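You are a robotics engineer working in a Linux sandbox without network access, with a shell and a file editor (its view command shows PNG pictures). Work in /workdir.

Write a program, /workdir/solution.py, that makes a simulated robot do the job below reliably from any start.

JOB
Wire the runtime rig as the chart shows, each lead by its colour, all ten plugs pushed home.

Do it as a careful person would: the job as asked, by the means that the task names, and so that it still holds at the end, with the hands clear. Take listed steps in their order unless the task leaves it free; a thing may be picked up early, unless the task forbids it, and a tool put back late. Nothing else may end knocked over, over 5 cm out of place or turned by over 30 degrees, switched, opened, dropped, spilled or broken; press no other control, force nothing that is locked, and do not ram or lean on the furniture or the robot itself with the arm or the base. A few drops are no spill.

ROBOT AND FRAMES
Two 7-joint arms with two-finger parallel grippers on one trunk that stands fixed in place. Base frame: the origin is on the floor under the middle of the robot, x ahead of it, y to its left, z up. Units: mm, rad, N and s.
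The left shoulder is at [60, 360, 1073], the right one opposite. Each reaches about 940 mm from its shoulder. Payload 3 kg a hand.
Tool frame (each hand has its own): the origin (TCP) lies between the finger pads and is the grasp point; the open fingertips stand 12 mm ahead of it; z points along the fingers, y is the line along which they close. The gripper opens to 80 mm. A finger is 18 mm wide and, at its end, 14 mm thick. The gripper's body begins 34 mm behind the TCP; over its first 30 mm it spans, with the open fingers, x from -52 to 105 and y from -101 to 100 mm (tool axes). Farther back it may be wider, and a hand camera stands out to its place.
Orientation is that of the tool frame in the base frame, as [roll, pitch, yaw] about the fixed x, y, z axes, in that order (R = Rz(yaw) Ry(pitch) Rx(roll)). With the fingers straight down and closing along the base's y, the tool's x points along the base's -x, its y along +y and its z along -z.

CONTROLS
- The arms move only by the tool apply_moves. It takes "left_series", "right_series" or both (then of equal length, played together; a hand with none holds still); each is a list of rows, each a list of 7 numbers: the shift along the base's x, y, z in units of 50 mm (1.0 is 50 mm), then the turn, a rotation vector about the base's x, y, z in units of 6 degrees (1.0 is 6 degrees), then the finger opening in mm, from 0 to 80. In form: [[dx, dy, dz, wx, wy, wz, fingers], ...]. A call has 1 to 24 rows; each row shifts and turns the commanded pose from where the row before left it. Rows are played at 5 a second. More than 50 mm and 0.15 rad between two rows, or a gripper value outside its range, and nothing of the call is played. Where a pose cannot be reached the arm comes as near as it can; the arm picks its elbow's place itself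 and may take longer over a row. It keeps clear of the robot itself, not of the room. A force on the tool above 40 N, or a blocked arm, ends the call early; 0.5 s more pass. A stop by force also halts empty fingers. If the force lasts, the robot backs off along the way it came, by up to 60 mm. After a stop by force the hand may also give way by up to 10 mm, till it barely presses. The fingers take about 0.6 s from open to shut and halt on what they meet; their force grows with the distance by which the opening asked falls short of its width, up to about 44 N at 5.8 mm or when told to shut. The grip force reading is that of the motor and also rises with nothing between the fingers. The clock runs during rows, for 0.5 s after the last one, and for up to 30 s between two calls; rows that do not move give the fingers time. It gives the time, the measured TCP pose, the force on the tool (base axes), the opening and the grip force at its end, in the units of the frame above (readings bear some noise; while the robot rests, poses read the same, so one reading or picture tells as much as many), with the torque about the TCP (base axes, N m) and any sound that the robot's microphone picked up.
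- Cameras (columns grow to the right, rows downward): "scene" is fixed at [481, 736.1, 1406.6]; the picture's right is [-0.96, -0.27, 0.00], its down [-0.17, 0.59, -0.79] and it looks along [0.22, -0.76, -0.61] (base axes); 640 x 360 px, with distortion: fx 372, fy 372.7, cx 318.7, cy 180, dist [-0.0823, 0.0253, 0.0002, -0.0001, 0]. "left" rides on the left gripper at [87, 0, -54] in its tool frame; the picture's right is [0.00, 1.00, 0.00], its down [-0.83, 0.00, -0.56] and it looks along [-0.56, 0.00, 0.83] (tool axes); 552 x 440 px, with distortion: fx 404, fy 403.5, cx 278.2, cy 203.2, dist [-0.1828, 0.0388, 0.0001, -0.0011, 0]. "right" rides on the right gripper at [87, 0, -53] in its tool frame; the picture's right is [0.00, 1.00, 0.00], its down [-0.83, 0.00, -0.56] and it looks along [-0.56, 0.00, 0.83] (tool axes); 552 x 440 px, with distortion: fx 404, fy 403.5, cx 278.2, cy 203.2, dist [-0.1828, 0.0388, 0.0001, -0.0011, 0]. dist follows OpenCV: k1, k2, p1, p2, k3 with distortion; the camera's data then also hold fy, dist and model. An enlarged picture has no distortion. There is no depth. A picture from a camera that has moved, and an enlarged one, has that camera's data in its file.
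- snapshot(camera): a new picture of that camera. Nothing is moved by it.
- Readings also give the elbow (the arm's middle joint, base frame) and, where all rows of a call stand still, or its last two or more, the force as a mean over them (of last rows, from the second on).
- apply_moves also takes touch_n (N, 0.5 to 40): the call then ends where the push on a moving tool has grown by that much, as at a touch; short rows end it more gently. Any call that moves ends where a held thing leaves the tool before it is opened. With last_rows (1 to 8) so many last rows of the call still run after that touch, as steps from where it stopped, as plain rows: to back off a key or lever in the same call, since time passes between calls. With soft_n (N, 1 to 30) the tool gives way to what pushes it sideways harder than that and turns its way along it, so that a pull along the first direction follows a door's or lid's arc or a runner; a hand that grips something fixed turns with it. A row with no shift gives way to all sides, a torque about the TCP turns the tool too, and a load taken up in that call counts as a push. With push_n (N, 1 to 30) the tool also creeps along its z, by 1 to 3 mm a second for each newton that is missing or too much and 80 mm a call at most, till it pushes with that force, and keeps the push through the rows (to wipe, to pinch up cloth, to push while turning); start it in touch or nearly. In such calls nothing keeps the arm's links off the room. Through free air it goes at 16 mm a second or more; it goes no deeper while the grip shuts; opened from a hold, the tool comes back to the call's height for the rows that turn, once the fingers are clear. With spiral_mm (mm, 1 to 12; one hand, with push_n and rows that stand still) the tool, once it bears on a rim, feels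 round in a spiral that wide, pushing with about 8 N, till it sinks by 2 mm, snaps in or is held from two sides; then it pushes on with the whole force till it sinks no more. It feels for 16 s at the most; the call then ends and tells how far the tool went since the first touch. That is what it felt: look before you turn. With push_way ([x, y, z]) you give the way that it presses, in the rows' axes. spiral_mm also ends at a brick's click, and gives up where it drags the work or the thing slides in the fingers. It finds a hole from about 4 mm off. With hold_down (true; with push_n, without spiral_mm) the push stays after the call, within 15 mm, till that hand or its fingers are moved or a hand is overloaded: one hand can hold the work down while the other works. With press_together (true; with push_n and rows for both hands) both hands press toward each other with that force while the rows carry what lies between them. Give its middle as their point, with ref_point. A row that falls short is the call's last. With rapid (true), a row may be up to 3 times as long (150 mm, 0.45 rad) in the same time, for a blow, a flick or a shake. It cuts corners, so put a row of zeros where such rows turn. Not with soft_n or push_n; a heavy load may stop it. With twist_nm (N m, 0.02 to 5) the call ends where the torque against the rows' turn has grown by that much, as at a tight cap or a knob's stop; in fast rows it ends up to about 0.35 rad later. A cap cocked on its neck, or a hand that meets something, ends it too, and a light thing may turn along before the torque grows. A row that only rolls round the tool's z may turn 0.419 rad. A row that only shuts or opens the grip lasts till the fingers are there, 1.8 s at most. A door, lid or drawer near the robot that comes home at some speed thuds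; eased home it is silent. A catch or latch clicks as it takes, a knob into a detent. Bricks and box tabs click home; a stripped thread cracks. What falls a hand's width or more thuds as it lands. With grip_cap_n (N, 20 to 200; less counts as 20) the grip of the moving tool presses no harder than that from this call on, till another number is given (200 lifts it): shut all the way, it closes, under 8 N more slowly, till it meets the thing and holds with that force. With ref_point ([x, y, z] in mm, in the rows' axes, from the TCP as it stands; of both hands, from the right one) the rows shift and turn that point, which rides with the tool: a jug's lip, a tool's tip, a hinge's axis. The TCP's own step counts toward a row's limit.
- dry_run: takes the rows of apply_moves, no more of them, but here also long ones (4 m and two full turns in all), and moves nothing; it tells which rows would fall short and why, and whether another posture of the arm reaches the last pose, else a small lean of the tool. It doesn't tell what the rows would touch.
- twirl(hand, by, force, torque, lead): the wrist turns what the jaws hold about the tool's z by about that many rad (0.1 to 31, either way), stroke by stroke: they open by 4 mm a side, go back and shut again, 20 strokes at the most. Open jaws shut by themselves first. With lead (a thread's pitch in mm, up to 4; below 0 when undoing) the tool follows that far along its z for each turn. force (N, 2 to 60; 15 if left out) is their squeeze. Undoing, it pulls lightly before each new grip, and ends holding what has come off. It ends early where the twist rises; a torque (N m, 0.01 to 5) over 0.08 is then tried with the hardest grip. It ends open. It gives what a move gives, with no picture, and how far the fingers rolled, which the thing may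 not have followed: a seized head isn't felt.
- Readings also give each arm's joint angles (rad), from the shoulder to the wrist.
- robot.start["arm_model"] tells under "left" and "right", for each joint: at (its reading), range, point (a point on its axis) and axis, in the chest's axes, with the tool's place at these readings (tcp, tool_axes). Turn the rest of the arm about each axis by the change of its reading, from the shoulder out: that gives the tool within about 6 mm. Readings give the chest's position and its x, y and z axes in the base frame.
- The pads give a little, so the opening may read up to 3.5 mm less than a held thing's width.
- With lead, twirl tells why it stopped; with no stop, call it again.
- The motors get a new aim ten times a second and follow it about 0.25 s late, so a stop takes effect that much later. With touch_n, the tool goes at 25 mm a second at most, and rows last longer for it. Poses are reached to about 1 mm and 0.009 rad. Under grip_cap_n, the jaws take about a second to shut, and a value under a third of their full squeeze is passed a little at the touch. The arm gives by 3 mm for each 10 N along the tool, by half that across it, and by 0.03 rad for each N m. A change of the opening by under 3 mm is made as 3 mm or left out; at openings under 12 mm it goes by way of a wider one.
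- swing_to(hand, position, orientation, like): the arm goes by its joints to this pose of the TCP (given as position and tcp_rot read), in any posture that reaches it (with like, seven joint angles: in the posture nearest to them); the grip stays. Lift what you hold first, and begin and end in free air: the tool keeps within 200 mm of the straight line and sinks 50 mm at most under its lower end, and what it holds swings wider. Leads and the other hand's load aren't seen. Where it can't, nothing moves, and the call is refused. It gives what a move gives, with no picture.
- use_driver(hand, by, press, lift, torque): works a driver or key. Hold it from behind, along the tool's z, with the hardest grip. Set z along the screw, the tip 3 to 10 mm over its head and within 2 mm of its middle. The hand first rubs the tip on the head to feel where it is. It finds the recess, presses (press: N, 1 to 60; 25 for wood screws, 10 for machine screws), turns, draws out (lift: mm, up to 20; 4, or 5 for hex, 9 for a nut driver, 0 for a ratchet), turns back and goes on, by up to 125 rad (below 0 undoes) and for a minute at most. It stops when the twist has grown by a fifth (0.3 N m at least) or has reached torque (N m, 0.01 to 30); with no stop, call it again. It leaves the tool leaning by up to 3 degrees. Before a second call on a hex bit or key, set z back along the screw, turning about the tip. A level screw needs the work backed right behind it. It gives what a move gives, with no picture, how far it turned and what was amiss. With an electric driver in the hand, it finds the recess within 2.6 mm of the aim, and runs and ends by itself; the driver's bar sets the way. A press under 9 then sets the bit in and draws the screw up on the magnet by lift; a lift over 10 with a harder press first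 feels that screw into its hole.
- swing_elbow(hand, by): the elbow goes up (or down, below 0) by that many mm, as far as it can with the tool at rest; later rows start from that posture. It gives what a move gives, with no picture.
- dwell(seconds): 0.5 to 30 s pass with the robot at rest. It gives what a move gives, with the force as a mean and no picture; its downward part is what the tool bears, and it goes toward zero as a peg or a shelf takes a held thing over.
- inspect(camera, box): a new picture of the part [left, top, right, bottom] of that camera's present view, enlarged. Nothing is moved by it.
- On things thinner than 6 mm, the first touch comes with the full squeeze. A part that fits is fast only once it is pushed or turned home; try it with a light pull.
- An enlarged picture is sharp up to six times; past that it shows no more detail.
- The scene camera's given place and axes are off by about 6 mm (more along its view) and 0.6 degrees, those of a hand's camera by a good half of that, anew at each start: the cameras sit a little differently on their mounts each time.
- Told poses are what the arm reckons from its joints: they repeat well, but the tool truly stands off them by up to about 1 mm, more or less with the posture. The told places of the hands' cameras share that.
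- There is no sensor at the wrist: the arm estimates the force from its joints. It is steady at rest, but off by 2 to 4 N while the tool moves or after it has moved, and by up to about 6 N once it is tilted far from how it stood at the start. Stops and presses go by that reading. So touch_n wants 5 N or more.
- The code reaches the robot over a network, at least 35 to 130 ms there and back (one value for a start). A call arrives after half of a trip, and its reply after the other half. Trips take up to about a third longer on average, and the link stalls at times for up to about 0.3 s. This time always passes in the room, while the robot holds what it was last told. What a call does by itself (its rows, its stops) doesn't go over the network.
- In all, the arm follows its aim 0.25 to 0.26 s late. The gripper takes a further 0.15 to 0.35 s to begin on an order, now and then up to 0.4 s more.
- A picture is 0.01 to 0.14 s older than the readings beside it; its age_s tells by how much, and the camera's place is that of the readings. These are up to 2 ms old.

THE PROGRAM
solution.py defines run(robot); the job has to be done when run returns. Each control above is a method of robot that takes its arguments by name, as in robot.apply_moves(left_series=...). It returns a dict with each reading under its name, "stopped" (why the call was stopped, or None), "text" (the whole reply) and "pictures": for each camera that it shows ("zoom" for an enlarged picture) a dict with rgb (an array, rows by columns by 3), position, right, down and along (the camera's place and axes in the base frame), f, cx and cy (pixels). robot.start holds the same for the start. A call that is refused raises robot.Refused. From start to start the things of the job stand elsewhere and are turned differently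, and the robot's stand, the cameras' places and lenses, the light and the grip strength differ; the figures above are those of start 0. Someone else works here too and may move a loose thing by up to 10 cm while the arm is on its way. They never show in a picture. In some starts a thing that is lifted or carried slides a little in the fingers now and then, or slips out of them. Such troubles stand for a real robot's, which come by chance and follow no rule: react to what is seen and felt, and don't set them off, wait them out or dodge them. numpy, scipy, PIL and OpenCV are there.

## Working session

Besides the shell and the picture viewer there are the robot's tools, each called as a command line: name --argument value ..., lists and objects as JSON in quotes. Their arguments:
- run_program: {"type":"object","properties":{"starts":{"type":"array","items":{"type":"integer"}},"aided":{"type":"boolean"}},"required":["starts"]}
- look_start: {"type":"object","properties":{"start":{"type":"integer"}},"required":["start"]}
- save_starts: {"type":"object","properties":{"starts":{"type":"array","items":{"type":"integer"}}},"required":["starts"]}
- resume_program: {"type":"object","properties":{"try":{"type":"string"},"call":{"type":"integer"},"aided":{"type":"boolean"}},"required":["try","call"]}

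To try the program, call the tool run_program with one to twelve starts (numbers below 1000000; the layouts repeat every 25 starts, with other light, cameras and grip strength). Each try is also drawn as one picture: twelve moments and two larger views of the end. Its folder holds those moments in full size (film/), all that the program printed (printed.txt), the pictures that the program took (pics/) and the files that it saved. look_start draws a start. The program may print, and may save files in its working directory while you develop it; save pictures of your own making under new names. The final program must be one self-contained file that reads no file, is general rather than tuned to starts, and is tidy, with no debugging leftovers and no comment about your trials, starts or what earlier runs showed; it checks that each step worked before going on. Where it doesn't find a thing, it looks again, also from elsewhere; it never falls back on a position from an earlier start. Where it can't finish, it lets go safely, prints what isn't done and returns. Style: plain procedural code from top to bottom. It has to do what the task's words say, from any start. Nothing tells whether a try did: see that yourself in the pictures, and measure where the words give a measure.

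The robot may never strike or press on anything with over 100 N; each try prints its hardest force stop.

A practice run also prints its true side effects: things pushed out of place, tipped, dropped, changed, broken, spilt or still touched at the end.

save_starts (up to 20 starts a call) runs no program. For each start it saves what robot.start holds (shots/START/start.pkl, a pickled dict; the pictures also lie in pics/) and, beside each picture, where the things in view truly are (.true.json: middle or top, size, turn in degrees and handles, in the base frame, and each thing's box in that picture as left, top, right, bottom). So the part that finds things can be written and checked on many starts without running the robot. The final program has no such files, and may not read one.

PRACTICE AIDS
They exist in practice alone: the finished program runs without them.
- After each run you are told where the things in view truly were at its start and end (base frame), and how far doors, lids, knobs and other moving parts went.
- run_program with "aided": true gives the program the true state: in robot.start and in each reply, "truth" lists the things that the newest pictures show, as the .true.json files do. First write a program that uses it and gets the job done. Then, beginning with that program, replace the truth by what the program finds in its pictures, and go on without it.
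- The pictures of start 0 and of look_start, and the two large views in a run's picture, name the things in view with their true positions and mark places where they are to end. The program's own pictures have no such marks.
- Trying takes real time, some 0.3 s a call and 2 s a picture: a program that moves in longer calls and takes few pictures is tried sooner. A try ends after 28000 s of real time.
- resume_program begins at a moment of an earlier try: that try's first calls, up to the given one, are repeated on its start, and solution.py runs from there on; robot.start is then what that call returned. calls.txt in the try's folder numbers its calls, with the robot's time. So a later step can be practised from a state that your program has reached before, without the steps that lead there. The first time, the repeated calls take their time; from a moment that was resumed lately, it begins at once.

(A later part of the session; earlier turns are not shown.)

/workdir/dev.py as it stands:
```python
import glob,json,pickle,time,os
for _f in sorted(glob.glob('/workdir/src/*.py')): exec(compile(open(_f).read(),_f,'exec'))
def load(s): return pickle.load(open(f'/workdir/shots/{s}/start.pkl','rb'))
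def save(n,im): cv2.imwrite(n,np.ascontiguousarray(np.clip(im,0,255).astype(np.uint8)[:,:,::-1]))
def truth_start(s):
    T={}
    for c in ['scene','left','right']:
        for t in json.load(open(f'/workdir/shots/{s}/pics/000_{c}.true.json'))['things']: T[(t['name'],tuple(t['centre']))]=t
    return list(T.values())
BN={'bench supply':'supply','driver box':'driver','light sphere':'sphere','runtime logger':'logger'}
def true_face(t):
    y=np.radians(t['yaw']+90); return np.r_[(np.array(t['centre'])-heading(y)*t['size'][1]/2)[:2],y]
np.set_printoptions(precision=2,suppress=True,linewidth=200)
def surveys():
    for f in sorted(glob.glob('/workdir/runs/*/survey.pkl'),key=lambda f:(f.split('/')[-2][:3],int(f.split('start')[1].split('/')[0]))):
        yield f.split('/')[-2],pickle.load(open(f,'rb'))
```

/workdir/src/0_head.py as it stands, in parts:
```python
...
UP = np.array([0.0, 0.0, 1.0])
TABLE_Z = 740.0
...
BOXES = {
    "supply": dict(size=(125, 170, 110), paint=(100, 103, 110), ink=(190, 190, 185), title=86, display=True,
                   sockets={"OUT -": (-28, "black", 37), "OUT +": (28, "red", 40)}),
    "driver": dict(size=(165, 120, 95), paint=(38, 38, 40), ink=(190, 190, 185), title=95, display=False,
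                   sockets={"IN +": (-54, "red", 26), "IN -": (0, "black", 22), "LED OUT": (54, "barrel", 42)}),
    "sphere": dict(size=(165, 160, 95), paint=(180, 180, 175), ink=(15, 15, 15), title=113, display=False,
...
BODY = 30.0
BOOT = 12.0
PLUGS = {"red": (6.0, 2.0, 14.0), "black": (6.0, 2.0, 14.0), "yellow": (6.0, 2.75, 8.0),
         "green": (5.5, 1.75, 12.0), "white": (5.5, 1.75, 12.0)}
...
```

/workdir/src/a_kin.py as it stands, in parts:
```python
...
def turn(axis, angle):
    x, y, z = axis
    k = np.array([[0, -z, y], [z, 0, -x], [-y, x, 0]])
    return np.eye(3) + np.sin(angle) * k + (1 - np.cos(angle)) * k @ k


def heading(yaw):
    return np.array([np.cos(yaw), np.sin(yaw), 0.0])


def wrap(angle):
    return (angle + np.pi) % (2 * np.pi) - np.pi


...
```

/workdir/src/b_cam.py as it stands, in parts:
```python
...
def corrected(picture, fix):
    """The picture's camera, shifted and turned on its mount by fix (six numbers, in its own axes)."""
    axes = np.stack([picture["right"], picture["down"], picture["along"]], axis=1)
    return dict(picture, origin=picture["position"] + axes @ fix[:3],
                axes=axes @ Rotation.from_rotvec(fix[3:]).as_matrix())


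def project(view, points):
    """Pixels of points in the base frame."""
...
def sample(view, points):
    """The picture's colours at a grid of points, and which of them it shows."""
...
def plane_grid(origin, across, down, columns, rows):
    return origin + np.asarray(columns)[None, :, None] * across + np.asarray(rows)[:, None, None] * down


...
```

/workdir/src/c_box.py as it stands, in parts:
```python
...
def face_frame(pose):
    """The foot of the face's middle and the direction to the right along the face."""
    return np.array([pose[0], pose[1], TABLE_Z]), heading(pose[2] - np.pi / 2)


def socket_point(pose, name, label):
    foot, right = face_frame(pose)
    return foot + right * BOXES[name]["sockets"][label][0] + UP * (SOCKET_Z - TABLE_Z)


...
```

View /workdir/tmp/a.png

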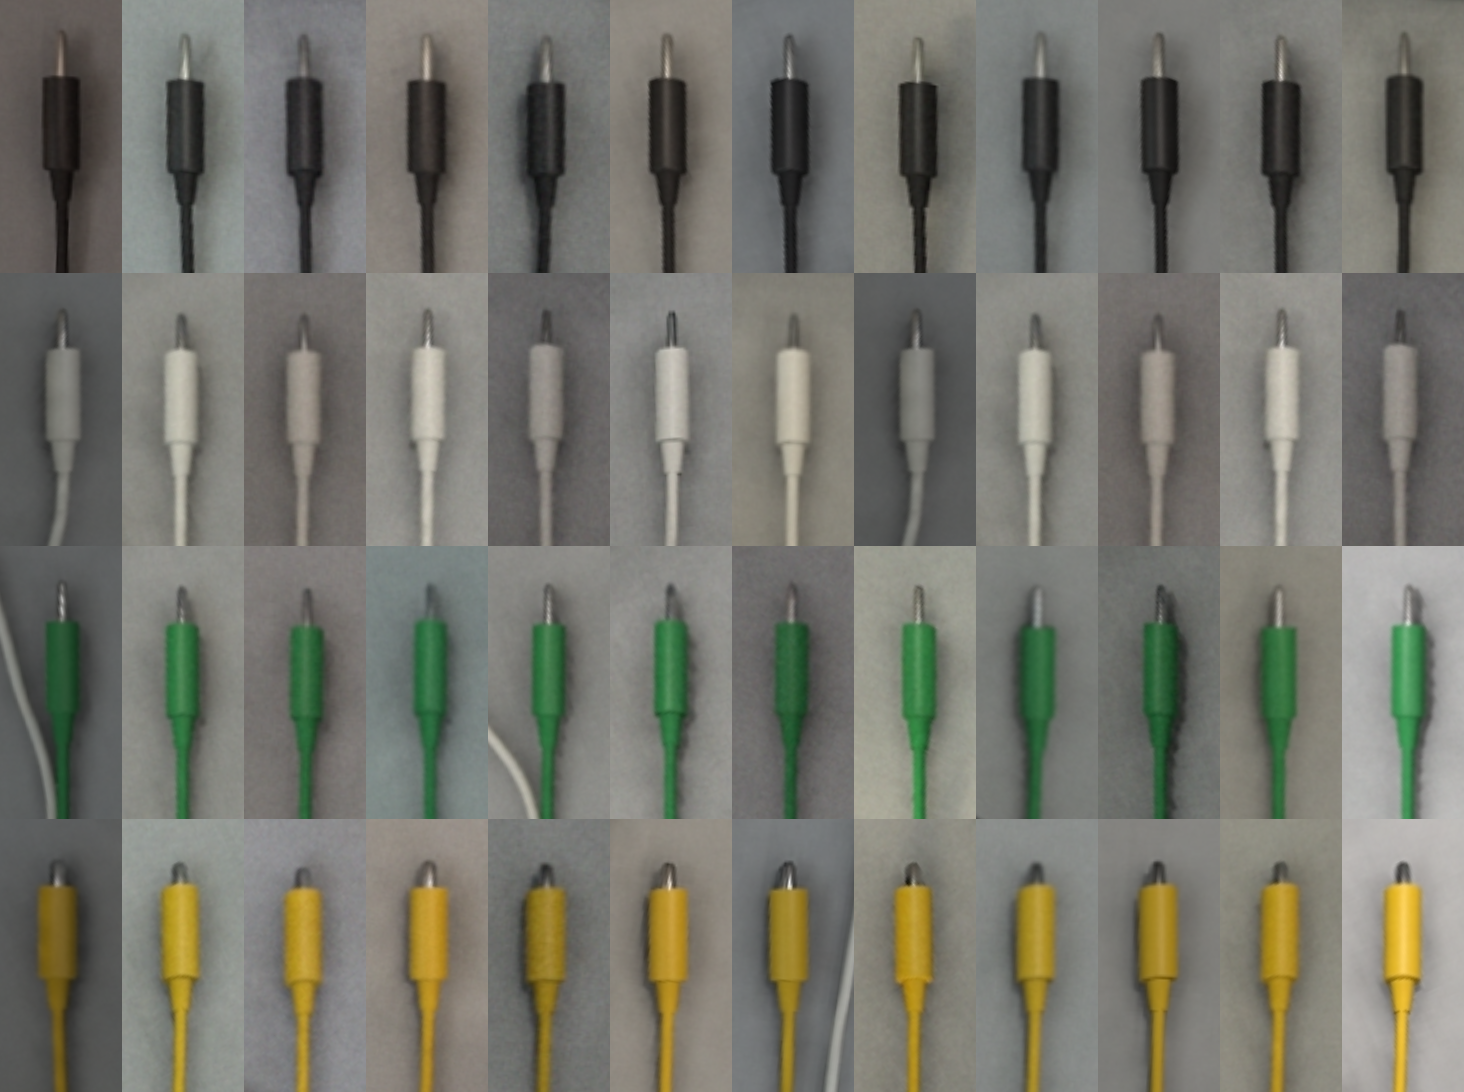

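```bash
cd /workdir; python3 - <<'E'
s=open('src/0_head.py').read()
s=s.replace('''
HANDS =''','''# Colours as the logarithm of their ratio to the bench top's colour.
TINTS = {"red": (0.15, -0.8, -0.9), "black": (-0.92, -0.92, -0.92), "yellow": (0.32, 0.13, -0.98),
         "green": (-0.85, -0.1, -0.6), "white": (0.33, 0.33, 0.31),
         "bench": (0.0, 0.0, 0.0), "shadow": (-0.35, -0.35, -0.35)}

HANDS =''')
open('src/0_head.py','w').write(s)
E
cat > src/d_plug.py <<'E'
# ---------------------------------------------------------------- loose plugs
# A plug's pose is (x, y, yaw): the middle of its body and the way its pin points.

def corners(origin, axes, xs, ys, zs):
    return origin + np.array([(x, y, z) for x in xs for y in ys for z in zs]) @ axes.T


def solids(cell):
    """The instruments and the plugs in their sockets, as (origin, axes, low corner, high corner)."""
    found = []
    for name, pose in cell["boxes"].items():
        width, depth, height = BOXES[name]["size"]
        found.append((face_frame(pose)[0], turn(UP, pose[2]), (0, -width / 2, 0), (depth, width / 2, height)))
    for name, label in cell["plugged"]:
        pose = cell["boxes"][name]
        found.append((socket_point(pose, name, label), turn(UP, pose[2]), (-BODY - BOOT, -6, -6), (0, 6, 6)))
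    return found


def hidden_pixels(cell, view):
    """Where the fingers, the instruments and the plugs in them cover the bench in a hand's picture."""
    hulls = [corners(origin, axes, *zip(np.array(low) - 1.5, np.array(high) + 1.5))
             for origin, axes, low, high in solids(cell)]
    half = view["opening"] / 2
    for side in (-1, 1):
        hulls.append(np.vstack([corners(*view["tool"], (-10, 10), side * (half + np.array([-1, 16])), (13, -7)),
                                corners(*view["tool"], (-11, 11), side * (half + np.array([8, 34])), (-28,))]))
    hidden = np.zeros(view["rgb"].shape[:2], np.uint8)
    for hull in hulls:
        mixed = (hull[:, None, None] + np.linspace(0, 1, 5)[:, None] * (hull[None, :, None] - hull[:, None, None]))
        pixels = np.clip(project(view, mixed.reshape(-1, 3)), -4000, 4000).astype(np.int32)
        cv2.fillConvexPoly(hidden, cv2.convexHull(pixels), 255)
    return hidden


def bench_map(cell, view):
    """The bench from above, a cell a millimetre: how much each cell looks like each tint."""
    height = view["origin"][2] - TABLE_Z
    steps = np.arange(-int(0.85 * height), int(0.85 * height) + 1)
    corner = np.r_[view["origin"][:2].round() + steps[0], TABLE_Z + 6]
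    grid = plane_grid(corner, heading(0), heading(np.pi / 2), steps - steps[0], steps - steps[0])
    colours, seen = sample(view, grid)
    seen &= sample(dict(view, rgb=hidden_pixels(cell, view)), grid)[0] == 0
    colours[~seen] = np.median(colours[seen], axis=0) if seen.any() else 128
    bench = cv2.medianBlur(colours.astype(np.uint8), 45)
    tint = np.log((colours + 2) / (bench + 2.0))
    weights = {}
    for name, typical in TINTS.items():
        off = tint - np.array(typical, np.float32)
        brighter = off.mean(-1)
        colourful = np.ptp(typical) > 0.5
        distance = ((off - brighter[..., None]) ** 2).sum(-1) + (0.3 if colourful else 1.5) * brighter ** 2
        weights[name] = np.exp(-np.minimum(distance / 0.04, 60))
    total = sum(weights.values())
    layers = {name: (weight / total * seen).astype(np.float32) for name, weight in weights.items()}
    return dict(layers, corner=corner[:2], seen=seen.astype(np.float32))


def map_values(bench, layer, points):
    cells = (points[..., :2] - bench["corner"]).astype(np.float32)
    return cv2.remap(layer, cells[..., 0], cells[..., 1], cv2.INTER_LINEAR)


def plug_outline(colour, along, across):
    """How far inside a plug's outline these places lie, reckoned from the middle of its body."""
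    behind = -BODY / 2 - along
    body = np.minimum(BODY / 2 - abs(along), PLUGS[colour][0] - abs(across))
    tail = np.minimum(np.interp(behind, (0, BOOT), (3.7, 2.2)) - abs(across), BODY / 2 - along)
    return np.maximum(body, tail)


def plug_weights(colour, along, across):
    """Weights that sum a tint's layer to 1 over a plug, and to less over anything else."""
    depth = plug_outline(colour, along, across)
    weights = np.clip(2 * depth, -1, 1) * (depth > -4) * (along > -BODY / 2 - BOOT - 8)
    return (weights / weights[weights > 0].sum()).astype(np.float32)


def plug_grid(pose, along, across):
    return plane_grid(np.r_[pose[:2], 0], heading(pose[2]), heading(pose[2] + np.pi / 2), along, across)


def find_plugs(bench, colour):
    """Poses of the loose plugs of a colour, the clearest first."""
    x, y = np.meshgrid(np.arange(-38.0, 39), np.arange(-38.0, 39))
    yaws = np.radians(np.arange(0, 360, 10))
    scores = np.stack([cv2.filter2D(bench[colour], -1, plug_weights(
        colour, x * np.cos(yaw) + y * np.sin(yaw), y * np.cos(yaw) - x * np.sin(yaw))) for yaw in yaws])
    best = scores.max(axis=0)
    along, across = np.arange(-36, 20, 0.5), np.arange(-10, 10.1, 0.5)
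    weights = plug_weights(colour, *np.meshgrid(along, across))

    def unlikeness(trial):
        return -(weights * map_values(bench, bench[colour], plug_grid(trial * [1, 1, 0.05], along, across))).sum()

    plugs = []
    while len(plugs) < 3 and best.max() > PLUG_LIKENESS - 0.05:
        row, column = np.unravel_index(np.argmax(best), best.shape)
        first = np.r_[bench["corner"] + (column, row), yaws[np.argmax(scores[:, row, column])] / 0.05]
        fit = minimize(unlikeness, first, method="Nelder-Mead",
                       options=dict(initial_simplex=first + np.eye(4, 3), xatol=0.1, fatol=1e-3))
        pose = np.r_[fit.x[:2], wrap(fit.x[2] * 0.05)]
        if -fit.fun > PLUG_LIKENESS:
            plugs.append(dict(colour=colour, pose=pose, likeness=-fit.fun))
        ends = [np.round(fit.x[:2] - bench["corner"] + reach * heading(pose[2])[:2]).astype(int) for reach in (-28, 20)]
        cv2.line(best, ends[0].tolist(), ends[1].tolist(), 0, 15)
        best[row, column] = 0
    return plugs


E
sed -i 's/^TILT = /PLUG_LIKENESS = 0.6\nTILT = /' src/0_head.py
cat > t_plug.py <<'E'
from dev import *
import dev; dev.PLUG_LIKENESS=0.45
C=pickle.load(open('tmp/cells.pkl','rb')); E=[];ims=[]
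for n,D in surveys():
    if n.split('start')[1] in ('3','7'): continue
    cell=C[n]; T={(t['name'],tuple(t['centre'])):t for d in D for t in d['truth'] if t['name'].endswith('plug')}.values()
    for k,d in enumerate(D[2:]):
        v=dict(corrected(d['pic'],cell['fix'][d['hand']]),tool=d['pose'],opening=80)
        t0=time.time(); b=bench_map(cell,v); t1=time.time()
        im=np.stack([b['red']+b['yellow']+b['white'],b['green']+b['yellow']+b['white'],b['white']+b['black']],-1)*200+50*b['seen'][...,None]
        ims.append(im[100:-10:,:][::-1,::-1].transpose(1,0,2) if 0 else im.transpose(1,0,2)[::-1,::-1][:400,:520])
        for c in PLUGS:
            P=find_plugs(b,c); tr=[]
            for t in T:
                if t['name']==c+' plug':
                    y=np.radians(t['yaw']+90); tr.append(np.r_[np.array(t['centre'][:2])+heading(y)[:2]*(6-PLUGS[c][2]/2),y])
            for p in P:
                e=min((p['pose']-q for q in tr),key=lambda e:np.hypot(*e[:2]),default=np.full(3,99.)); e[2]=np.degrees(wrap(e[2]))
                if np.hypot(*e[:2])>3 or abs(e[2])>4 or p['likeness']<0.7: print(n,k,c,round(p['likeness'],2),p['pose'],e)
                else: E.append(np.r_[e,p['likeness']])
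print(len(E),np.mean(E,0),np.std(E,0),t1-t0,time.time()-t1)
save('tmp/a.png',np.vstack([np.hstack(ims[i:i+4]) for i in (0,8,36)]))
E
python3 t_plug.py
```

```text
009_start0 0 red 0.5 [510.52  90.57   1.57] [-172.5  -183.64  101.95]
009_start0 0 black 0.65 [795.89 221.03  -2.83] [ 145.88   40.18 -171.26]
009_start0 1 black 0.69 [509.04 174.97  -1.66] [-140.98   -5.88 -104.29]
009_start0 1 black 0.66 [507.32 220.96  -1.4 ] [-142.69   40.12  -89.41]
009_start0 1 yellow 0.46 [631.84 103.96   2.6 ] [-80.89  52.96 179.14]
009_start0 2 black 0.57 [ 511.3  -117.73   -1.66] [-145.71 -234.64  -99.87]
009_start0 2 black 0.57 [653.06 115.55   0.08] [-3.94 -1.37 -0.13]
009_start0 2 yellow 0.46 [624.98 101.94   2.62] [-87.75  50.94 179.94]
009_start0 3 black 0.65 [ 507.64 -174.47   -1.5 ] [-149.36 -291.38  -90.92]
009_start0 3 black 0.55 [ 505.33 -212.83   -1.81] [-151.67 -329.75 -108.62]
009_start0 3 green 0.48 [ 516.43 -163.64    2.89] [ -97.57   25.36 -179.47]
009_start1 0 red 0.63 [627.59 193.51   0.11] [ 0.59 -3.63 14.25]
009_start1 0 red 0.46 [555.99 136.48   3.08] [ -62.02    4.35 -175.42]
009_start1 0 black 0.72 [458.92   0.18   1.63] [-156.11  -36.58   79.41]
009_start1 0 yellow 0.46 [517.93 -59.91   2.88] [-121.92   47.84 -172.78]
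009_start1 1 black 0.68 [459.2   47.51   1.55] [-155.83   10.76   74.83]
009_start1 1 black 0.68 [759.64 272.93   0.06] [144.61 236.17 -10.38]
009_start1 2 black 0.73 [ 702.95 -367.66   -1.62] [  76.91 -337.38 -108.95]
009_start1 2 black 0.66 [ 704.83 -420.87   -1.6 ] [  78.79 -390.59 -107.76]
009_start1 2 black 0.61 [724.53 -72.63   1.62] [ 98.49 -42.35  77.06]
009_start1 2 yellow 0.48 [581.73 -85.64   2.79] [ -58.12   22.11 -177.91]
009_start1 2 green 0.48 [ 555.46 -356.44    2.78] [-74.54  29.56 179.44]
009_start1 3 black 0.75 [ 702.18 -370.35   -1.63] [  76.15 -340.07 -109.45]
009_start1 3 black 0.66 [ 704.28 -425.49   -1.59] [  78.24 -395.21 -107.33]
009_start1 3 black 0.59 [ 729.81 -282.58   -1.55] [ 103.78 -252.3  -105.08]
009_start1 3 white 0.58 [ 467.44 -363.81    1.52] [-170.56  -79.81  111.32]
010_start2 0 yellow 0.48 [599.    81.96   2.52] [-72.65  51.08 178.24]
010_start2 1 red 0.48 [516.96 225.32  -2.97] [-100.05  -14.52 -179.41]
010_start2 1 black 0.68 [508.43 204.01   1.63] [-222.57   48.08   89.31]
010_start2 1 black 0.62 [784.55 422.39   0.04] [ 53.55 266.46  -1.47]
010_start2 1 yellow 0.55 [595.64  83.1    2.56] [ -76.02   52.22 -179.09]
010_start2 2 black 0.69 [730.27  89.63   0.14] [ 0.26 -0.25  0.75]
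010_start2 2 black 0.61 [ 779.44 -230.45   -1.57] [  49.43 -320.33  -97.19]
010_start2 2 black 0.65 [ 508.62 -154.74   -1.66] [-221.39 -244.62 -102.13]
010_start2 2 green 0.86 [ 692.7  -270.9    -0.08] [-2.3   2.1  -1.35]
010_start2 2 green 0.49 [ 633.07 -266.2     3.06] [-61.93   6.8  178.32]
010_start2 3 black 0.6 [ 778.46 -264.66   -1.6 ] [  48.45 -354.54  -98.9 ]
010_start2 3 black 0.55 [ 778.68 -230.39    1.59] [  48.67 -320.27   84.19]
010_start2 3 black 0.56 [ 509.01 -320.75   -1.66] [-221.   -410.63 -102.19]
010_start4 0 red 0.48 [670.5  252.99   3.14] [ -61.51    0.92 -176.01]
010_start4 0 black 0.63 [752.41  80.59   1.61] [37.39 35.8  79.97]
010_start4 0 yellow 0.47 [ 604.32 -130.63   -2.99] [-85.65 -11.97 178.75]
010_start4 1 black 0.64 [755.04 -17.51  -1.54] [  40.02  -62.3  -100.22]
010_start4 1 black 0.59 [753.37  59.08   1.61] [38.35 14.29 80.1 ]
010_start4 2 black 0.72 [ 780.34 -315.81   -1.63] [  65.32 -360.6  -105.11]
010_start4 2 black 0.68 [ 781.01 -370.1    -1.57] [  65.99 -414.89 -101.99]
010_start4 2 black 0.64 [752.6   33.28   1.63] [ 37.58 -11.51  81.61]
010_start4 2 green 0.53 [ 575.62 -356.44    2.72] [ -53.38   26.56 -178.97]
010_start4 2 green 0.52 [ 605.77 -369.22   -0.43] [-23.23  13.78   0.15]
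010_start4 3 black 0.68 [ 779.84 -319.83   -1.65] [  64.82 -364.62 -106.47]
010_start4 3 black 0.65 [ 780.18 -375.55   -1.59] [  65.16 -420.34 -103.16]
010_start4 3 black 0.6 [ 780.2  -127.56    1.59] [  65.18 -172.35   78.94]
010_start4 3 yellow 0.78 [ 684.3  -122.05    0.14] [-5.67 -3.4  -2.22]
010_start4 3 yellow 0.51 [ 606.87 -137.83   -2.91] [ -83.1   -19.18 -176.69]
010_start4 3 yellow 0.5 [ 645.19 -130.17    0.16] [-44.78 -11.52  -0.71]
010_start4 3 green 0.46 [ 614.46 -302.52   -0.45] [-42.54  20.48  -0.99]
010_start5 0 red 0.47 [513.22 314.43   2.73] [-104.86   42.04  179.48]
010_start5 0 black 0.69 [458.75  85.12   1.59] [-176.28  -14.08  103.06]
010_start5 0 yellow 0.49 [568.71 -19.21  -2.93] [-55.22 -11.72 177.04]
010_start5 1 black 0.64 [461.46 247.09   1.57] [-186.56   83.89  102.09]
010_start5 1 black 0.64 [648.99 164.94  -0.22] [ 0.97  1.73 -0.44]
010_start5 1 black 0.56 [717.38 159.35   1.58] [ 69.36  -3.86 102.29]
010_start5 2 black 0.67 [ 731.   -271.     -1.57] [  95.98 -370.21  -78.  ]
010_start5 2 black 0.67 [ 730.21 -210.2    -1.67] [  95.19 -309.41  -83.62]
010_start5 2 black 0.68 [ 461.95 -115.67   -1.63] [-173.07 -214.88  -81.63]
010_start5 2 green 0.85 [ 645.53 -294.15   -0.5 ] [0.53 3.85 0.09]
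010_start5 2 green 0.5 [ 547.88 -240.21    2.68] [ -97.12   57.79 -177.29]
010_start5 3 black 0.69 [ 730.62 -218.18   -1.65] [  95.6  -317.39  -82.42]
010_start5 3 black 0.66 [ 730.68 -275.98   -1.59] [  95.66 -375.19  -78.92]
010_start5 3 black 0.59 [732.06 -27.56   1.54] [  97.03 -126.77  100.24]
010_start5 3 yellow 0.5 [554.98 -31.74  -2.8 ] [ -68.95  -24.26 -175.22]
010_start5 3 yellow 0.49 [579.24 -24.82   0.23] [-44.69 -17.33  -1.56]
010_start6 0 red 0.49 [578.93 154.1    2.58] [-60.21  37.6  177.87]
010_start6 0 black 0.75 [508.88  72.96   1.61] [-191.14   16.76  104.07]
010_start6 1 red 0.45 [582.09 151.94   2.62] [ -57.05   35.44 -179.99]
010_start6 1 black 0.63 [821.58 375.3    0.03] [108.55 254.09  13.86]
010_start6 1 black 0.61 [775.2  374.23   0.06] [ 62.18 253.02  15.32]
010_start6 2 black 0.64 [ 775.99 -270.52   -1.64] [  75.97 -326.72  -82.25]
010_start6 2 black 0.6 [ 776.51 -305.42   -1.6 ] [  76.49 -361.63  -79.75]
010_start6 2 black 0.6 [685.67  57.61  -0.2 ] [-14.35   1.4    0.44]
010_start6 2 green 0.48 [ 632.05 -316.1    -2.75] [-47.95 -18.1  177.4 ]
010_start6 3 black 0.64 [ 776.99 -324.54   -1.59] [  76.97 -380.75  -79.06]
010_start6 3 black 0.66 [ 776.54 -271.15   -1.65] [  76.52 -327.36  -82.5 ]
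010_start6 3 black 0.55 [ 508.42 -375.35   -1.72] [-191.6  -431.56  -86.41]
010_start8 0 red 0.46 [526.03 316.76   2.82] [ -51.04   16.4  -177.2 ]
010_start8 0 black 0.58 [674.05 178.99   1.6 ] [117.02   1.24  77.78]
010_start8 0 yellow 0.46 [530.56 -13.82  -3.01] [-84.42 -10.1  179.44]
010_start8 1 black 0.59 [674.95 184.36   1.57] [117.92   6.6   76.14]
010_start8 1 black 0.59 [717.53 422.44  -0.01] [160.5  244.68 -14.39]
010_start8 2 black 0.68 [ 678.46 -211.09   -1.67] [ 105.43 -324.85 -109.73]
010_start8 2 black 0.65 [ 678.39 -270.31   -1.6 ] [ 105.36 -384.06 -105.67]
010_start8 2 black 0.61 [676.07  71.28  -1.57] [ 103.04  -42.48 -103.8 ]
010_start8 2 green 0.49 [ 502.85 -268.53   -2.75] [-69.15 -29.53 176.65]
010_start8 2 white 0.55 [508.36  29.29   2.67] [ -1.64   2.29 179.14]
010_start8 3 black 0.67 [ 679.16 -276.27   -1.58] [ 106.13 -390.03 -104.53]
010_start8 3 black 0.68 [ 678.71 -217.19   -1.66] [ 105.68 -330.95 -108.88]
010_start8 3 black 0.58 [ 680.   -133.     -1.57] [ 106.97 -246.76 -104.  ]
010_start9 0 red 0.46 [643.18 264.85  -0.38] [-44.88  13.5   -0.98]
010_start9 0 black 0.72 [509.74  37.78  -1.64] [-177.36  -91.77 -121.25]
010_start9 0 yellow 0.48 [622.66 -28.89  -2.96] [ -87.32  -12.17 -177.76]
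010_start9 1 black 0.6 [810.73 423.49  -0.03] [153.62 235.94 -28.7 ]
010_start9 1 black 0.58 [766.18  78.57  -1.57] [  79.07  -50.98 -116.7 ]
010_start9 2 black 0.71 [ 780.96 -269.81   -1.57] [  93.85 -399.36 -116.79]
010_start9 2 black 0.65 [ 780.51 -218.59   -1.61] [  93.41 -348.13 -119.29]
010_start9 2 black 0.6 [766.02  94.88  -1.57] [  78.92  -34.66 -116.94]
010_start9 3 black 0.68 [ 780.59 -218.63   -1.65] [  93.48 -348.17 -121.52]
010_start9 3 black 0.66 [ 781.09 -275.02   -1.57] [  93.98 -404.57 -117.18]
010_start9 3 black 0.56 [ 781.78 -129.94   -1.56] [  94.67 -259.49 -116.14]
010_start9 3 yellow 0.51 [615.16 -36.23  -2.99] [ -94.82  -19.51 -179.05]
010_start9 3 yellow 0.5 [645.54 -31.09   0.14] [-64.44 -14.36   0.23]
010_start9 3 green 0.47 [ 547.45 -161.13    3.1 ] [ -66.55    2.87 -178.4 ]
010_start10 0 red 0.49 [517.27 330.19   2.76] [-74.81  28.82 179.98]
010_start10 0 black 0.71 [392.44  93.8    1.55] [-175.6   -28.49  105.85]
010_start10 0 yellow 0.47 [550.11 -34.97   3.14] [-69.88  -2.15 174.94]
010_start10 0 white 0.46 [416.9  184.94   1.47] [-123.1   245.94   79.35]
010_start10 1 black 0.64 [652.92  99.5   -1.57] [ 84.87 -22.79 -72.98]
010_start10 1 black 0.59 [652.69 140.49   1.59] [ 64.65 -44.8  107.82]
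010_start10 2 black 0.63 [ 677.43 -275.42   -1.6 ] [ 109.38 -397.71  -74.64]
010_start10 2 black 0.64 [ 677.59 -215.1    -1.66] [ 109.55 -337.4   -78.31]
010_start10 2 black 0.66 [ 379.43 -187.83    1.25] [-188.61 -310.12   88.76]
010_start10 2 yellow 0.81 [620.44 -37.75   0.06] [ 0.45 -4.93 -1.73]
010_start10 2 yellow 0.81 [620.49 -37.72   0.06] [ 0.5  -4.9  -1.75]
010_start10 2 yellow 0.81 [620.79 -37.71   0.06] [ 0.8  -4.88 -1.47]
010_start10 2 green 0.46 [ 513.3  -139.06    2.64] [-106.7    52.94  177.09]
010_start10 2 white 0.53 [ 392.8  -191.     -1.63] [-153.2   -65.    -96.25]
010_start10 3 black 0.67 [ 679.73 -276.     -1.58] [ 111.68 -398.3   -73.8 ]
010_start10 3 black 0.66 [ 679.38 -213.15   -1.66] [ 111.33 -335.44  -78.21]
010_start10 3 black 0.58 [ 679.4  -132.85   -1.58] [ 111.36 -255.15  -73.34]
010_start10 3 yellow 0.84 [620.23 -36.67   0.09] [ 0.24 -3.84  0.06]
010_start10 3 yellow 0.5 [523.6  -46.52  -3.07] [-96.39 -13.69 178.95]
010_start10 3 yellow 0.49 [562.07 -43.46   0.07] [-57.92 -10.63  -0.74]
010_start10 3 green 0.46 [ 514.11 -139.26    2.65] [-105.89   52.74  177.93]
010_start11 0 black 0.61 [783.73 197.14   1.49] [49.73 35.24 79.46]
010_start11 1 black 0.74 [812.1  422.7    0.08] [ 78.09 260.8   -1.42]
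010_start11 1 black 0.63 [778.09 422.1    0.06] [ 44.09 260.21  -2.45]
010_start11 1 black 0.63 [742.16 422.05   0.06] [  8.16 260.15  -2.46]
010_start11 2 black 0.74 [ 744.62 -212.     -1.65] [  11.62 -310.95  -97.48]
010_start11 2 black 0.67 [ 746.14 -273.02   -1.41] [  13.13 -371.97  -83.63]
010_start11 2 black 0.58 [781.    62.    -1.57] [ 48.   -36.95 -93.  ]
010_start11 2 yellow 0.46 [632.13  69.47   2.79] [ -69.74   25.19 -179.08]
010_start11 3 black 0.75 [ 743.66 -220.32   -1.64] [  10.66 -319.27  -97.09]
010_start11 3 black 0.69 [ 745.08 -277.     -1.61] [  12.08 -375.95  -95.24]
010_start11 3 black 0.52 [ 779.9  -128.93   -1.56] [  46.9  -227.88  -92.18]
010_start12 0 red 0.61 [615.63 242.34  -2.79] [-18.48 -13.21 173.19]
010_start12 0 red 0.49 [536.51 203.76  -2.67] [-97.59 -51.78 179.86]
010_start12 0 black 0.77 [459.86  57.78   1.63] [-157.33  -14.63   57.62]
010_start12 0 black 0.75 [722.84 174.38   1.65] [105.64 101.97  58.49]
010_start12 0 white 0.69 [ 622.14 -141.71   -0.13] [ 1.14 -0.71 -2.18]
010_start12 1 black 0.72 [458.95 171.7    1.6 ] [-158.24   99.29   55.87]
010_start12 1 black 0.71 [722.3  186.19   1.63] [105.11 113.78  57.31]
010_start12 1 black 0.67 [723.31 235.93   1.58] [106.12 163.52  54.43]
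010_start12 2 red 0.45 [605.33 163.08   0.47] [-58.78 -33.46   0.11]
010_start12 2 black 0.72 [721.13 164.51   1.68] [103.94  92.1   60.31]
010_start12 2 green 0.47 [ 574.07 -266.17   -0.61] [-49.93  31.83  -2.7 ]
010_start12 2 white 0.69 [ 614.32 -208.64   -0.11] [-0.68 -1.64 -1.32]
010_start12 2 white 0.66 [ 620.65 -143.08   -0.11] [-0.35 -2.08 -1.48]
010_start12 2 white 0.51 [433.1  -71.86   1.53] [-187.9    69.14   92.94]
010_start12 3 black 0.68 [ 729.23 -378.52   -1.59] [  76.06 -411.96 -124.84]
010_start12 3 black 0.73 [ 729.59 -312.61   -1.67] [  76.42 -346.05 -129.54]
010_start12 3 black 0.64 [ 459.43 -340.51   -1.6 ] [-193.74 -373.95 -125.85]
010_start13 1 black 0.68 [765.91 375.38   0.06] [ 94.91 242.36   4.55]
010_start13 1 black 0.61 [682.49 374.37   3.1 ] [ 11.49 241.36 178.59]
010_start13 1 yellow 0.64 [657.49  33.74  -0.1 ] [-1.48  6.09  4.43]
010_start13 1 yellow 0.49 [571.06  51.62   2.9 ] [-87.91  23.97 175.97]
010_start13 1 yellow 0.47 [613.97  42.02  -0.2 ] [-45.    14.37  -1.56]
010_start13 2 black 0.63 [657.5  67.   -0. ] [-12.5   -0.02   0.98]
010_start13 2 black 0.53 [ 729.07 -271.53   -1.66] [  59.07 -338.55  -94.38]
010_start13 2 black 0.48 [591.52  67.05   3.14] [ -78.48    0.03 -179.1 ]
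010_start13 2 yellow 0.47 [576.01  43.42   2.96] [-82.96  15.76 179.78]
010_start13 2 green 0.53 [ 603.47 -289.09    0.23] [-45.53  -6.09   1.42]
010_start13 2 white 0.84 [527.91 -83.37  -0.37] [-2.09  2.63  0.63]
010_start13 2 white 0.58 [552.33 -21.25   2.75] [ -1.67   2.75 179.66]
010_start13 3 black 0.54 [ 730.13 -277.87   -1.64] [  60.12 -344.89  -93.15]
010_start13 3 black 0.52 [ 754.07 -207.06   -3.01] [  84.07 -274.08 -171.55]
010_start13 3 black 0.51 [ 729.68 -294.68   -1.62] [  59.68 -361.7   -92.08]
010_start13 3 white 0.53 [ 453.06 -368.9     1.21] [ -76.94 -282.9    91.14]
218 [-0.2   0.38  0.13  0.87] [0.92 0.89 0.73 0.07] 0.1882627010345459 9.633533239364624Traceback (most recent call last):
  File "/workdir/t_plug.py", line 22, in <module>
    save('tmp/a.png',np.vstack([np.hstack(ims[i:i+4]) for i in (0,8,36)]))
                     ~~~~~~~~~^^^^^^^^^^^^^^^^^^^^^^^^^^^^^^^^^^^^^^^^^^^
    return _nx.concatenate(arrs, 0, dtype=dtype, casting=casting)
           ~~~~~~~~~~~~~~~^^^^^^^^^^^^^^^^^^^^^^^^^^^^^^^^^^^^^^^
ValueError: all the input array dimensions except for the concatenation axis must match exactly, but along dimension 1, the array at index 0 has size 1956 and the array at index 1 has size 1960
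```

View /workdir/tmp/a.png

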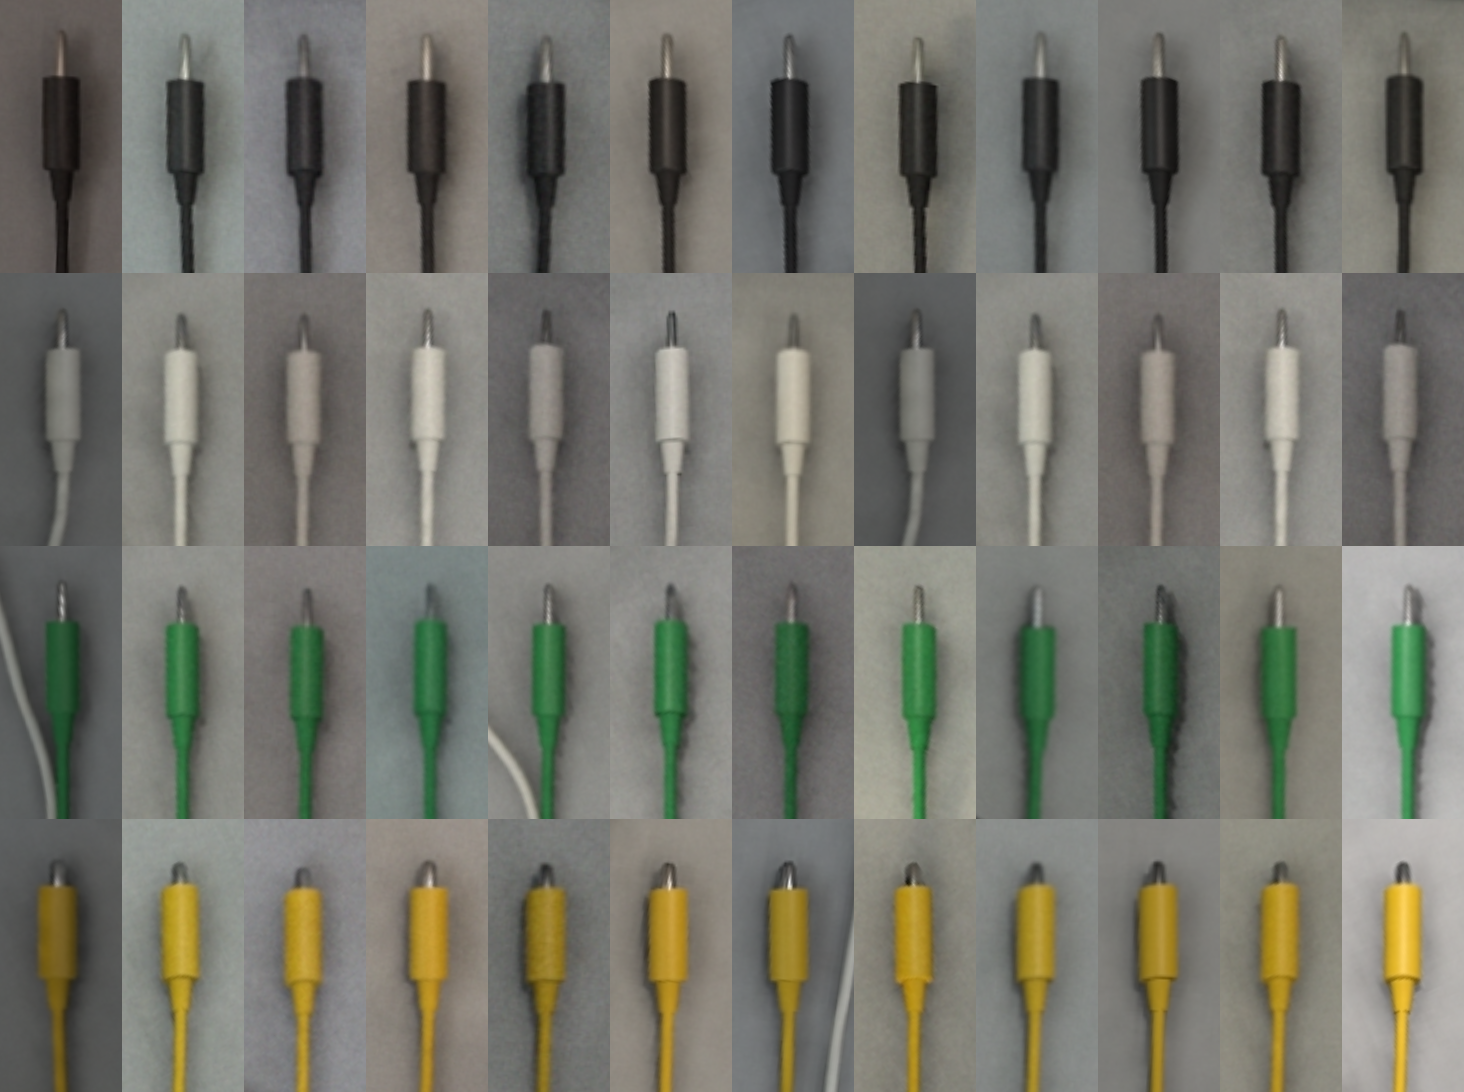

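```bash
cd /workdir; python3 - <<'E'
s=open('src/d_plug.py').read()
a=s.index('def plug_weights'); b=s.index('def plug_grid')
s=s[:a]+'''def plug_weights(colour, along, across):
    """Weights that sum a tint's layer to 1 over a plug, and to less over anything longer or thinner."""
    depth = plug_outline(colour, along, across)
    weights = np.clip(2 * depth, -1, 1) * (depth > -4) * (along > -BODY / 2 - BOOT - 8)
    weights *= np.where((abs(along) > BODY / 2) & (depth < 0) & (abs(across) > 2), 2.5, 1.0)
    weights *= np.where((abs(across) < 2) & (depth > 0), 0.5, 1.0)
    return (weights / weights[weights > 0].sum()).astype(np.float32)


'''+s[b:]
a=s.index('    x, y = np.meshgrid(np.arange(-38.0'); b=s.index('    best = scores.max')
s=s[:a]+'''    x, y = np.meshgrid(np.arange(-38.0, 39), np.arange(-38.0, 39))
    yaws = np.radians(np.arange(0, 360, 10))
    coarse = cv2.blur(bench[colour], (3, 3))[::2, ::2]
    scores = np.stack([cv2.filter2D(coarse, -1, 4 * cv2.blur(plug_weights(
        colour, x * np.cos(yaw) + y * np.sin(yaw), y * np.cos(yaw) - x * np.sin(yaw)), (2, 2))[::2, ::2])
        for yaw in yaws])
'''+s[b:]
a=s.index('    plugs = []')
s=s[:a]+'''    plugs = []
    for _ in range(8):
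        row, column = np.unravel_index(np.argmax(best), best.shape)
        if best[row, column] < 0.6 * PLUG_LIKENESS:
            break
        first = np.r_[bench["corner"] + (2 * column, 2 * row), yaws[np.argmax(scores[:, row, column])] / 0.05]
        cv2.circle(best, (int(column), int(row)), 4, 0, -1)
        fit = minimize(unlikeness, first, method="Nelder-Mead",
                       options=dict(initial_simplex=first + np.eye(4, 3), xatol=0.1, fatol=1e-3))
        if -fit.fun > PLUG_LIKENESS and all(np.linalg.norm(fit.x[:2] - p["pose"][:2]) > 9 for p in plugs):
            plugs.append(dict(colour=colour, pose=np.r_[fit.x[:2], wrap(fit.x[2] * 0.05)], likeness=-fit.fun))
    return sorted(plugs, key=lambda plug: -plug["likeness"])


'''
open('src/d_plug.py','w').write(s)
E
sed -i 's/"white": (0.33, 0.33, 0.31)/"white": (0.28, 0.28, 0.27)/' src/0_head.py
cat > t_plug.py <<'E'
from dev import *
import dev,collections; dev.PLUG_LIKENESS=0.4
C=pickle.load(open('tmp/cells.pkl','rb')); E=collections.defaultdict(list);F=collections.defaultdict(list);ims=[]
for n,D in surveys():
    if n.split('start')[1] in ('3','7'): continue
    cell=C[n]; T={(t['name'],tuple(t['centre'])):t for d in D for t in d['truth'] if t['name'].endswith('plug')}.values()
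    for k,d in enumerate(D[2:]):
        v=dict(corrected(d['pic'],cell['fix'][d['hand']]),tool=d['pose'],opening=80)
        t0=time.time(); b=bench_map(cell,v); t1=time.time()
        im=np.stack([b['red']+b['yellow']+b['white'],b['green']+b['yellow']+b['white'],b['white']+b['black']],-1)*200+50*b['seen'][...,None]
        ims.append(im.transpose(1,0,2)[::-1,::-1][:400,:480])
        for c in PLUGS:
            P=find_plugs(b,c); tr=[]
            for t in T:
                if t['name']==c+' plug':
                    y=np.radians(t['yaw']+90); tr.append(np.r_[np.array(t['centre'][:2])+heading(y)[:2]*(6-PLUGS[c][2]/2),y])
            for p in P:
                e=min((p['pose']-q for q in tr),key=lambda e:np.hypot(*e[:2]),default=np.full(3,99.)); e[2]=np.degrees(wrap(e[2]))
                if np.hypot(*e[:2])>7 or abs(e[2])>8: F[c].append((round(float(p['likeness']),2),n[9:],k,p['pose'].round(1).tolist()))
                else: E[c].append(np.r_[e,p['likeness']])
for c in PLUGS: a=np.array(E[c]); print(c,len(a),a.mean(0),a.std(0),np.sort(a[:,3])[:8],'\n   false',sorted(F[c])[::-1][:4])
print(t1-t0,time.time()-t1)
save('tmp/a.png',np.vstack([np.hstack(ims[i:i+4]) for i in (0,8,40)]))
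E
python3 t_plug.py
```

```text
red 46 [-0.69  0.27  0.42  0.83] [0.76 1.09 0.83 0.11] [0.5  0.59 0.61 0.61 0.61 0.69 0.72 0.74] 
   false [(0.64, '1', 0, [627.5, 193.5, 0.1]), (0.56, '4', 0, [723.5, 186.0, 3.1]), (0.51, '12', 0, [617.7, 242.6, -2.8]), (0.45, '12', 0, [536.0, 204.5, -2.7])]
black 33 [-0.39  0.21 -0.05  0.73] [0.57 0.93 0.61 0.1 ] [0.52 0.53 0.56 0.57 0.6  0.6  0.61 0.65] 
   false [(0.66, '12', 2, [721.1, 164.4, 1.7]), (0.65, '12', 2, [653.4, 31.9, -2.6]), (0.63, '12', 0, [459.5, 58.8, 1.6]), (0.63, '0', 0, [796.4, 221.0, -2.9])]
yellow 44 [-0.01  0.41 -0.1   0.85] [0.82 0.89 0.54 0.05] [0.68 0.75 0.77 0.78 0.79 0.8  0.8  0.81] 
   false [(0.65, '5', 2, [607.5, 55.4, -2.9]), (0.65, '4', 3, [679.7, -123.0, -3.0]), (0.64, '10', 0, [612.7, 33.2, -3.1]), (0.61, '10', 2, [615.2, -38.0, 0.1])]
green 42 [-0.82  0.52 -0.18  0.85] [0.82 1.11 0.51 0.07] [0.64 0.69 0.71 0.73 0.77 0.77 0.77 0.79] 
   false [(0.64, '0', 3, [613.2, -189.4, 2.9]), (0.59, '8', 2, [568.6, -239.5, -2.7]), (0.45, '5', 2, [548.5, -238.4, 2.6]), (0.44, '9', 3, [543.6, -228.6, -3.1])]
white 51 [0.35 0.46 0.18 0.75] [0.79 0.96 0.91 0.06] [0.53 0.64 0.65 0.66 0.67 0.69 0.69 0.7 ] 
   false [(0.59, '13', 2, [552.5, -21.2, 2.8]), (0.41, '1', 3, [468.1, -358.8, 1.5])]
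0.209273099899292 5.525283575057983Traceback (most recent call last):
  File "/workdir/t_plug.py", line 23, in <module>
    save('tmp/a.png',np.vstack([np.hstack(ims[i:i+4]) for i in (0,8,40)]))
                     ~~~~~~~~~^^^^^^^^^^^^^^^^^^^^^^^^^^^^^^^^^^^^^^^^^^^
    return _nx.concatenate(arrs, 0, dtype=dtype, casting=casting)
           ~~~~~~~~~~~~~~~^^^^^^^^^^^^^^^^^^^^^^^^^^^^^^^^^^^^^^^
ValueError: all the input array dimensions except for the concatenation axis must match exactly, but along dimension 1, the array at index 0 has size 1918 and the array at index 1 has size 1920
```

View /workdir/tmp/a.png

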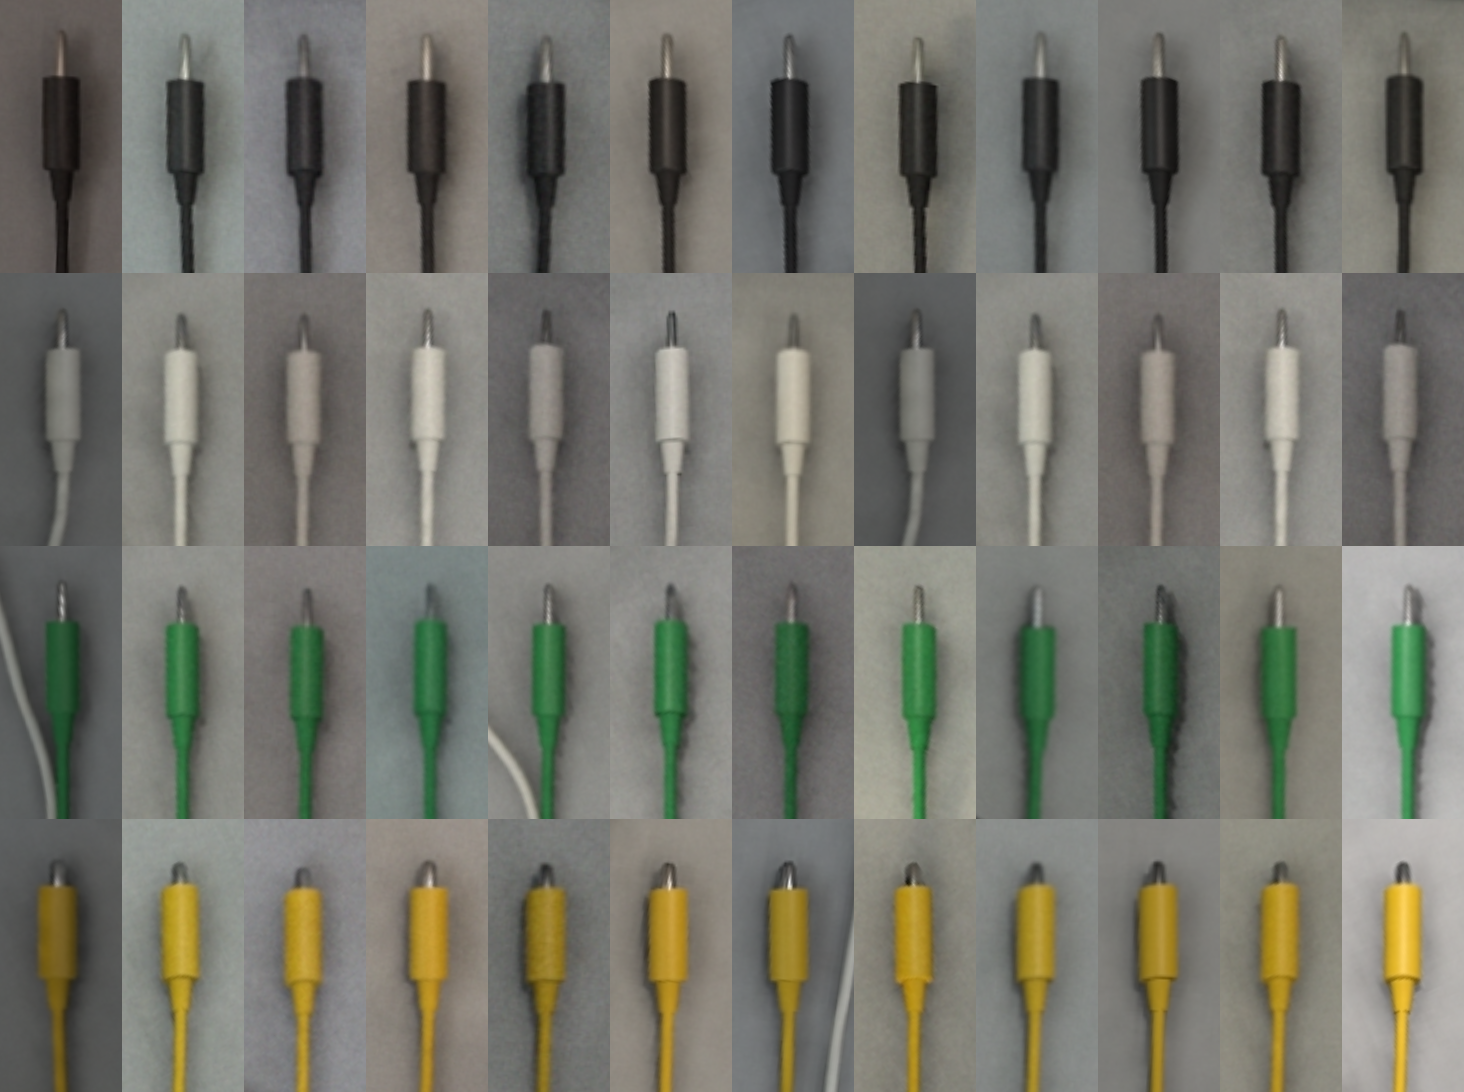

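```bash
cd /workdir; rm tmp/a.png; cat > t_map.py <<'E'
from dev import *
C=pickle.load(open('tmp/cells.pkl','rb')); ims=[]
for n,D in surveys():
    if n.split('start')[1] not in ('0','12','5'): continue
    cell=C[n]
    for k,d in enumerate(D[2:5:2]):
        v=dict(corrected(d['pic'],cell['fix'][d['hand']]),tool=d['pose'],opening=80)
        b=bench_map(cell,v)
        im=np.stack([b['red']+b['yellow']+b['white'],b['green']+b['yellow']+b['white'],b['white']+b['black']],-1)*200+50*b['seen'][...,None]
        ims.append(im.transpose(1,0,2)[::-1,::-1][:400,:470])
save('tmp/a.png',np.vstack([np.hstack(ims[i::2]) for i in (0,1)]))
E
python3 t_map.py; sed -i '$d' t_plug.py
```

```text
(no output)
```

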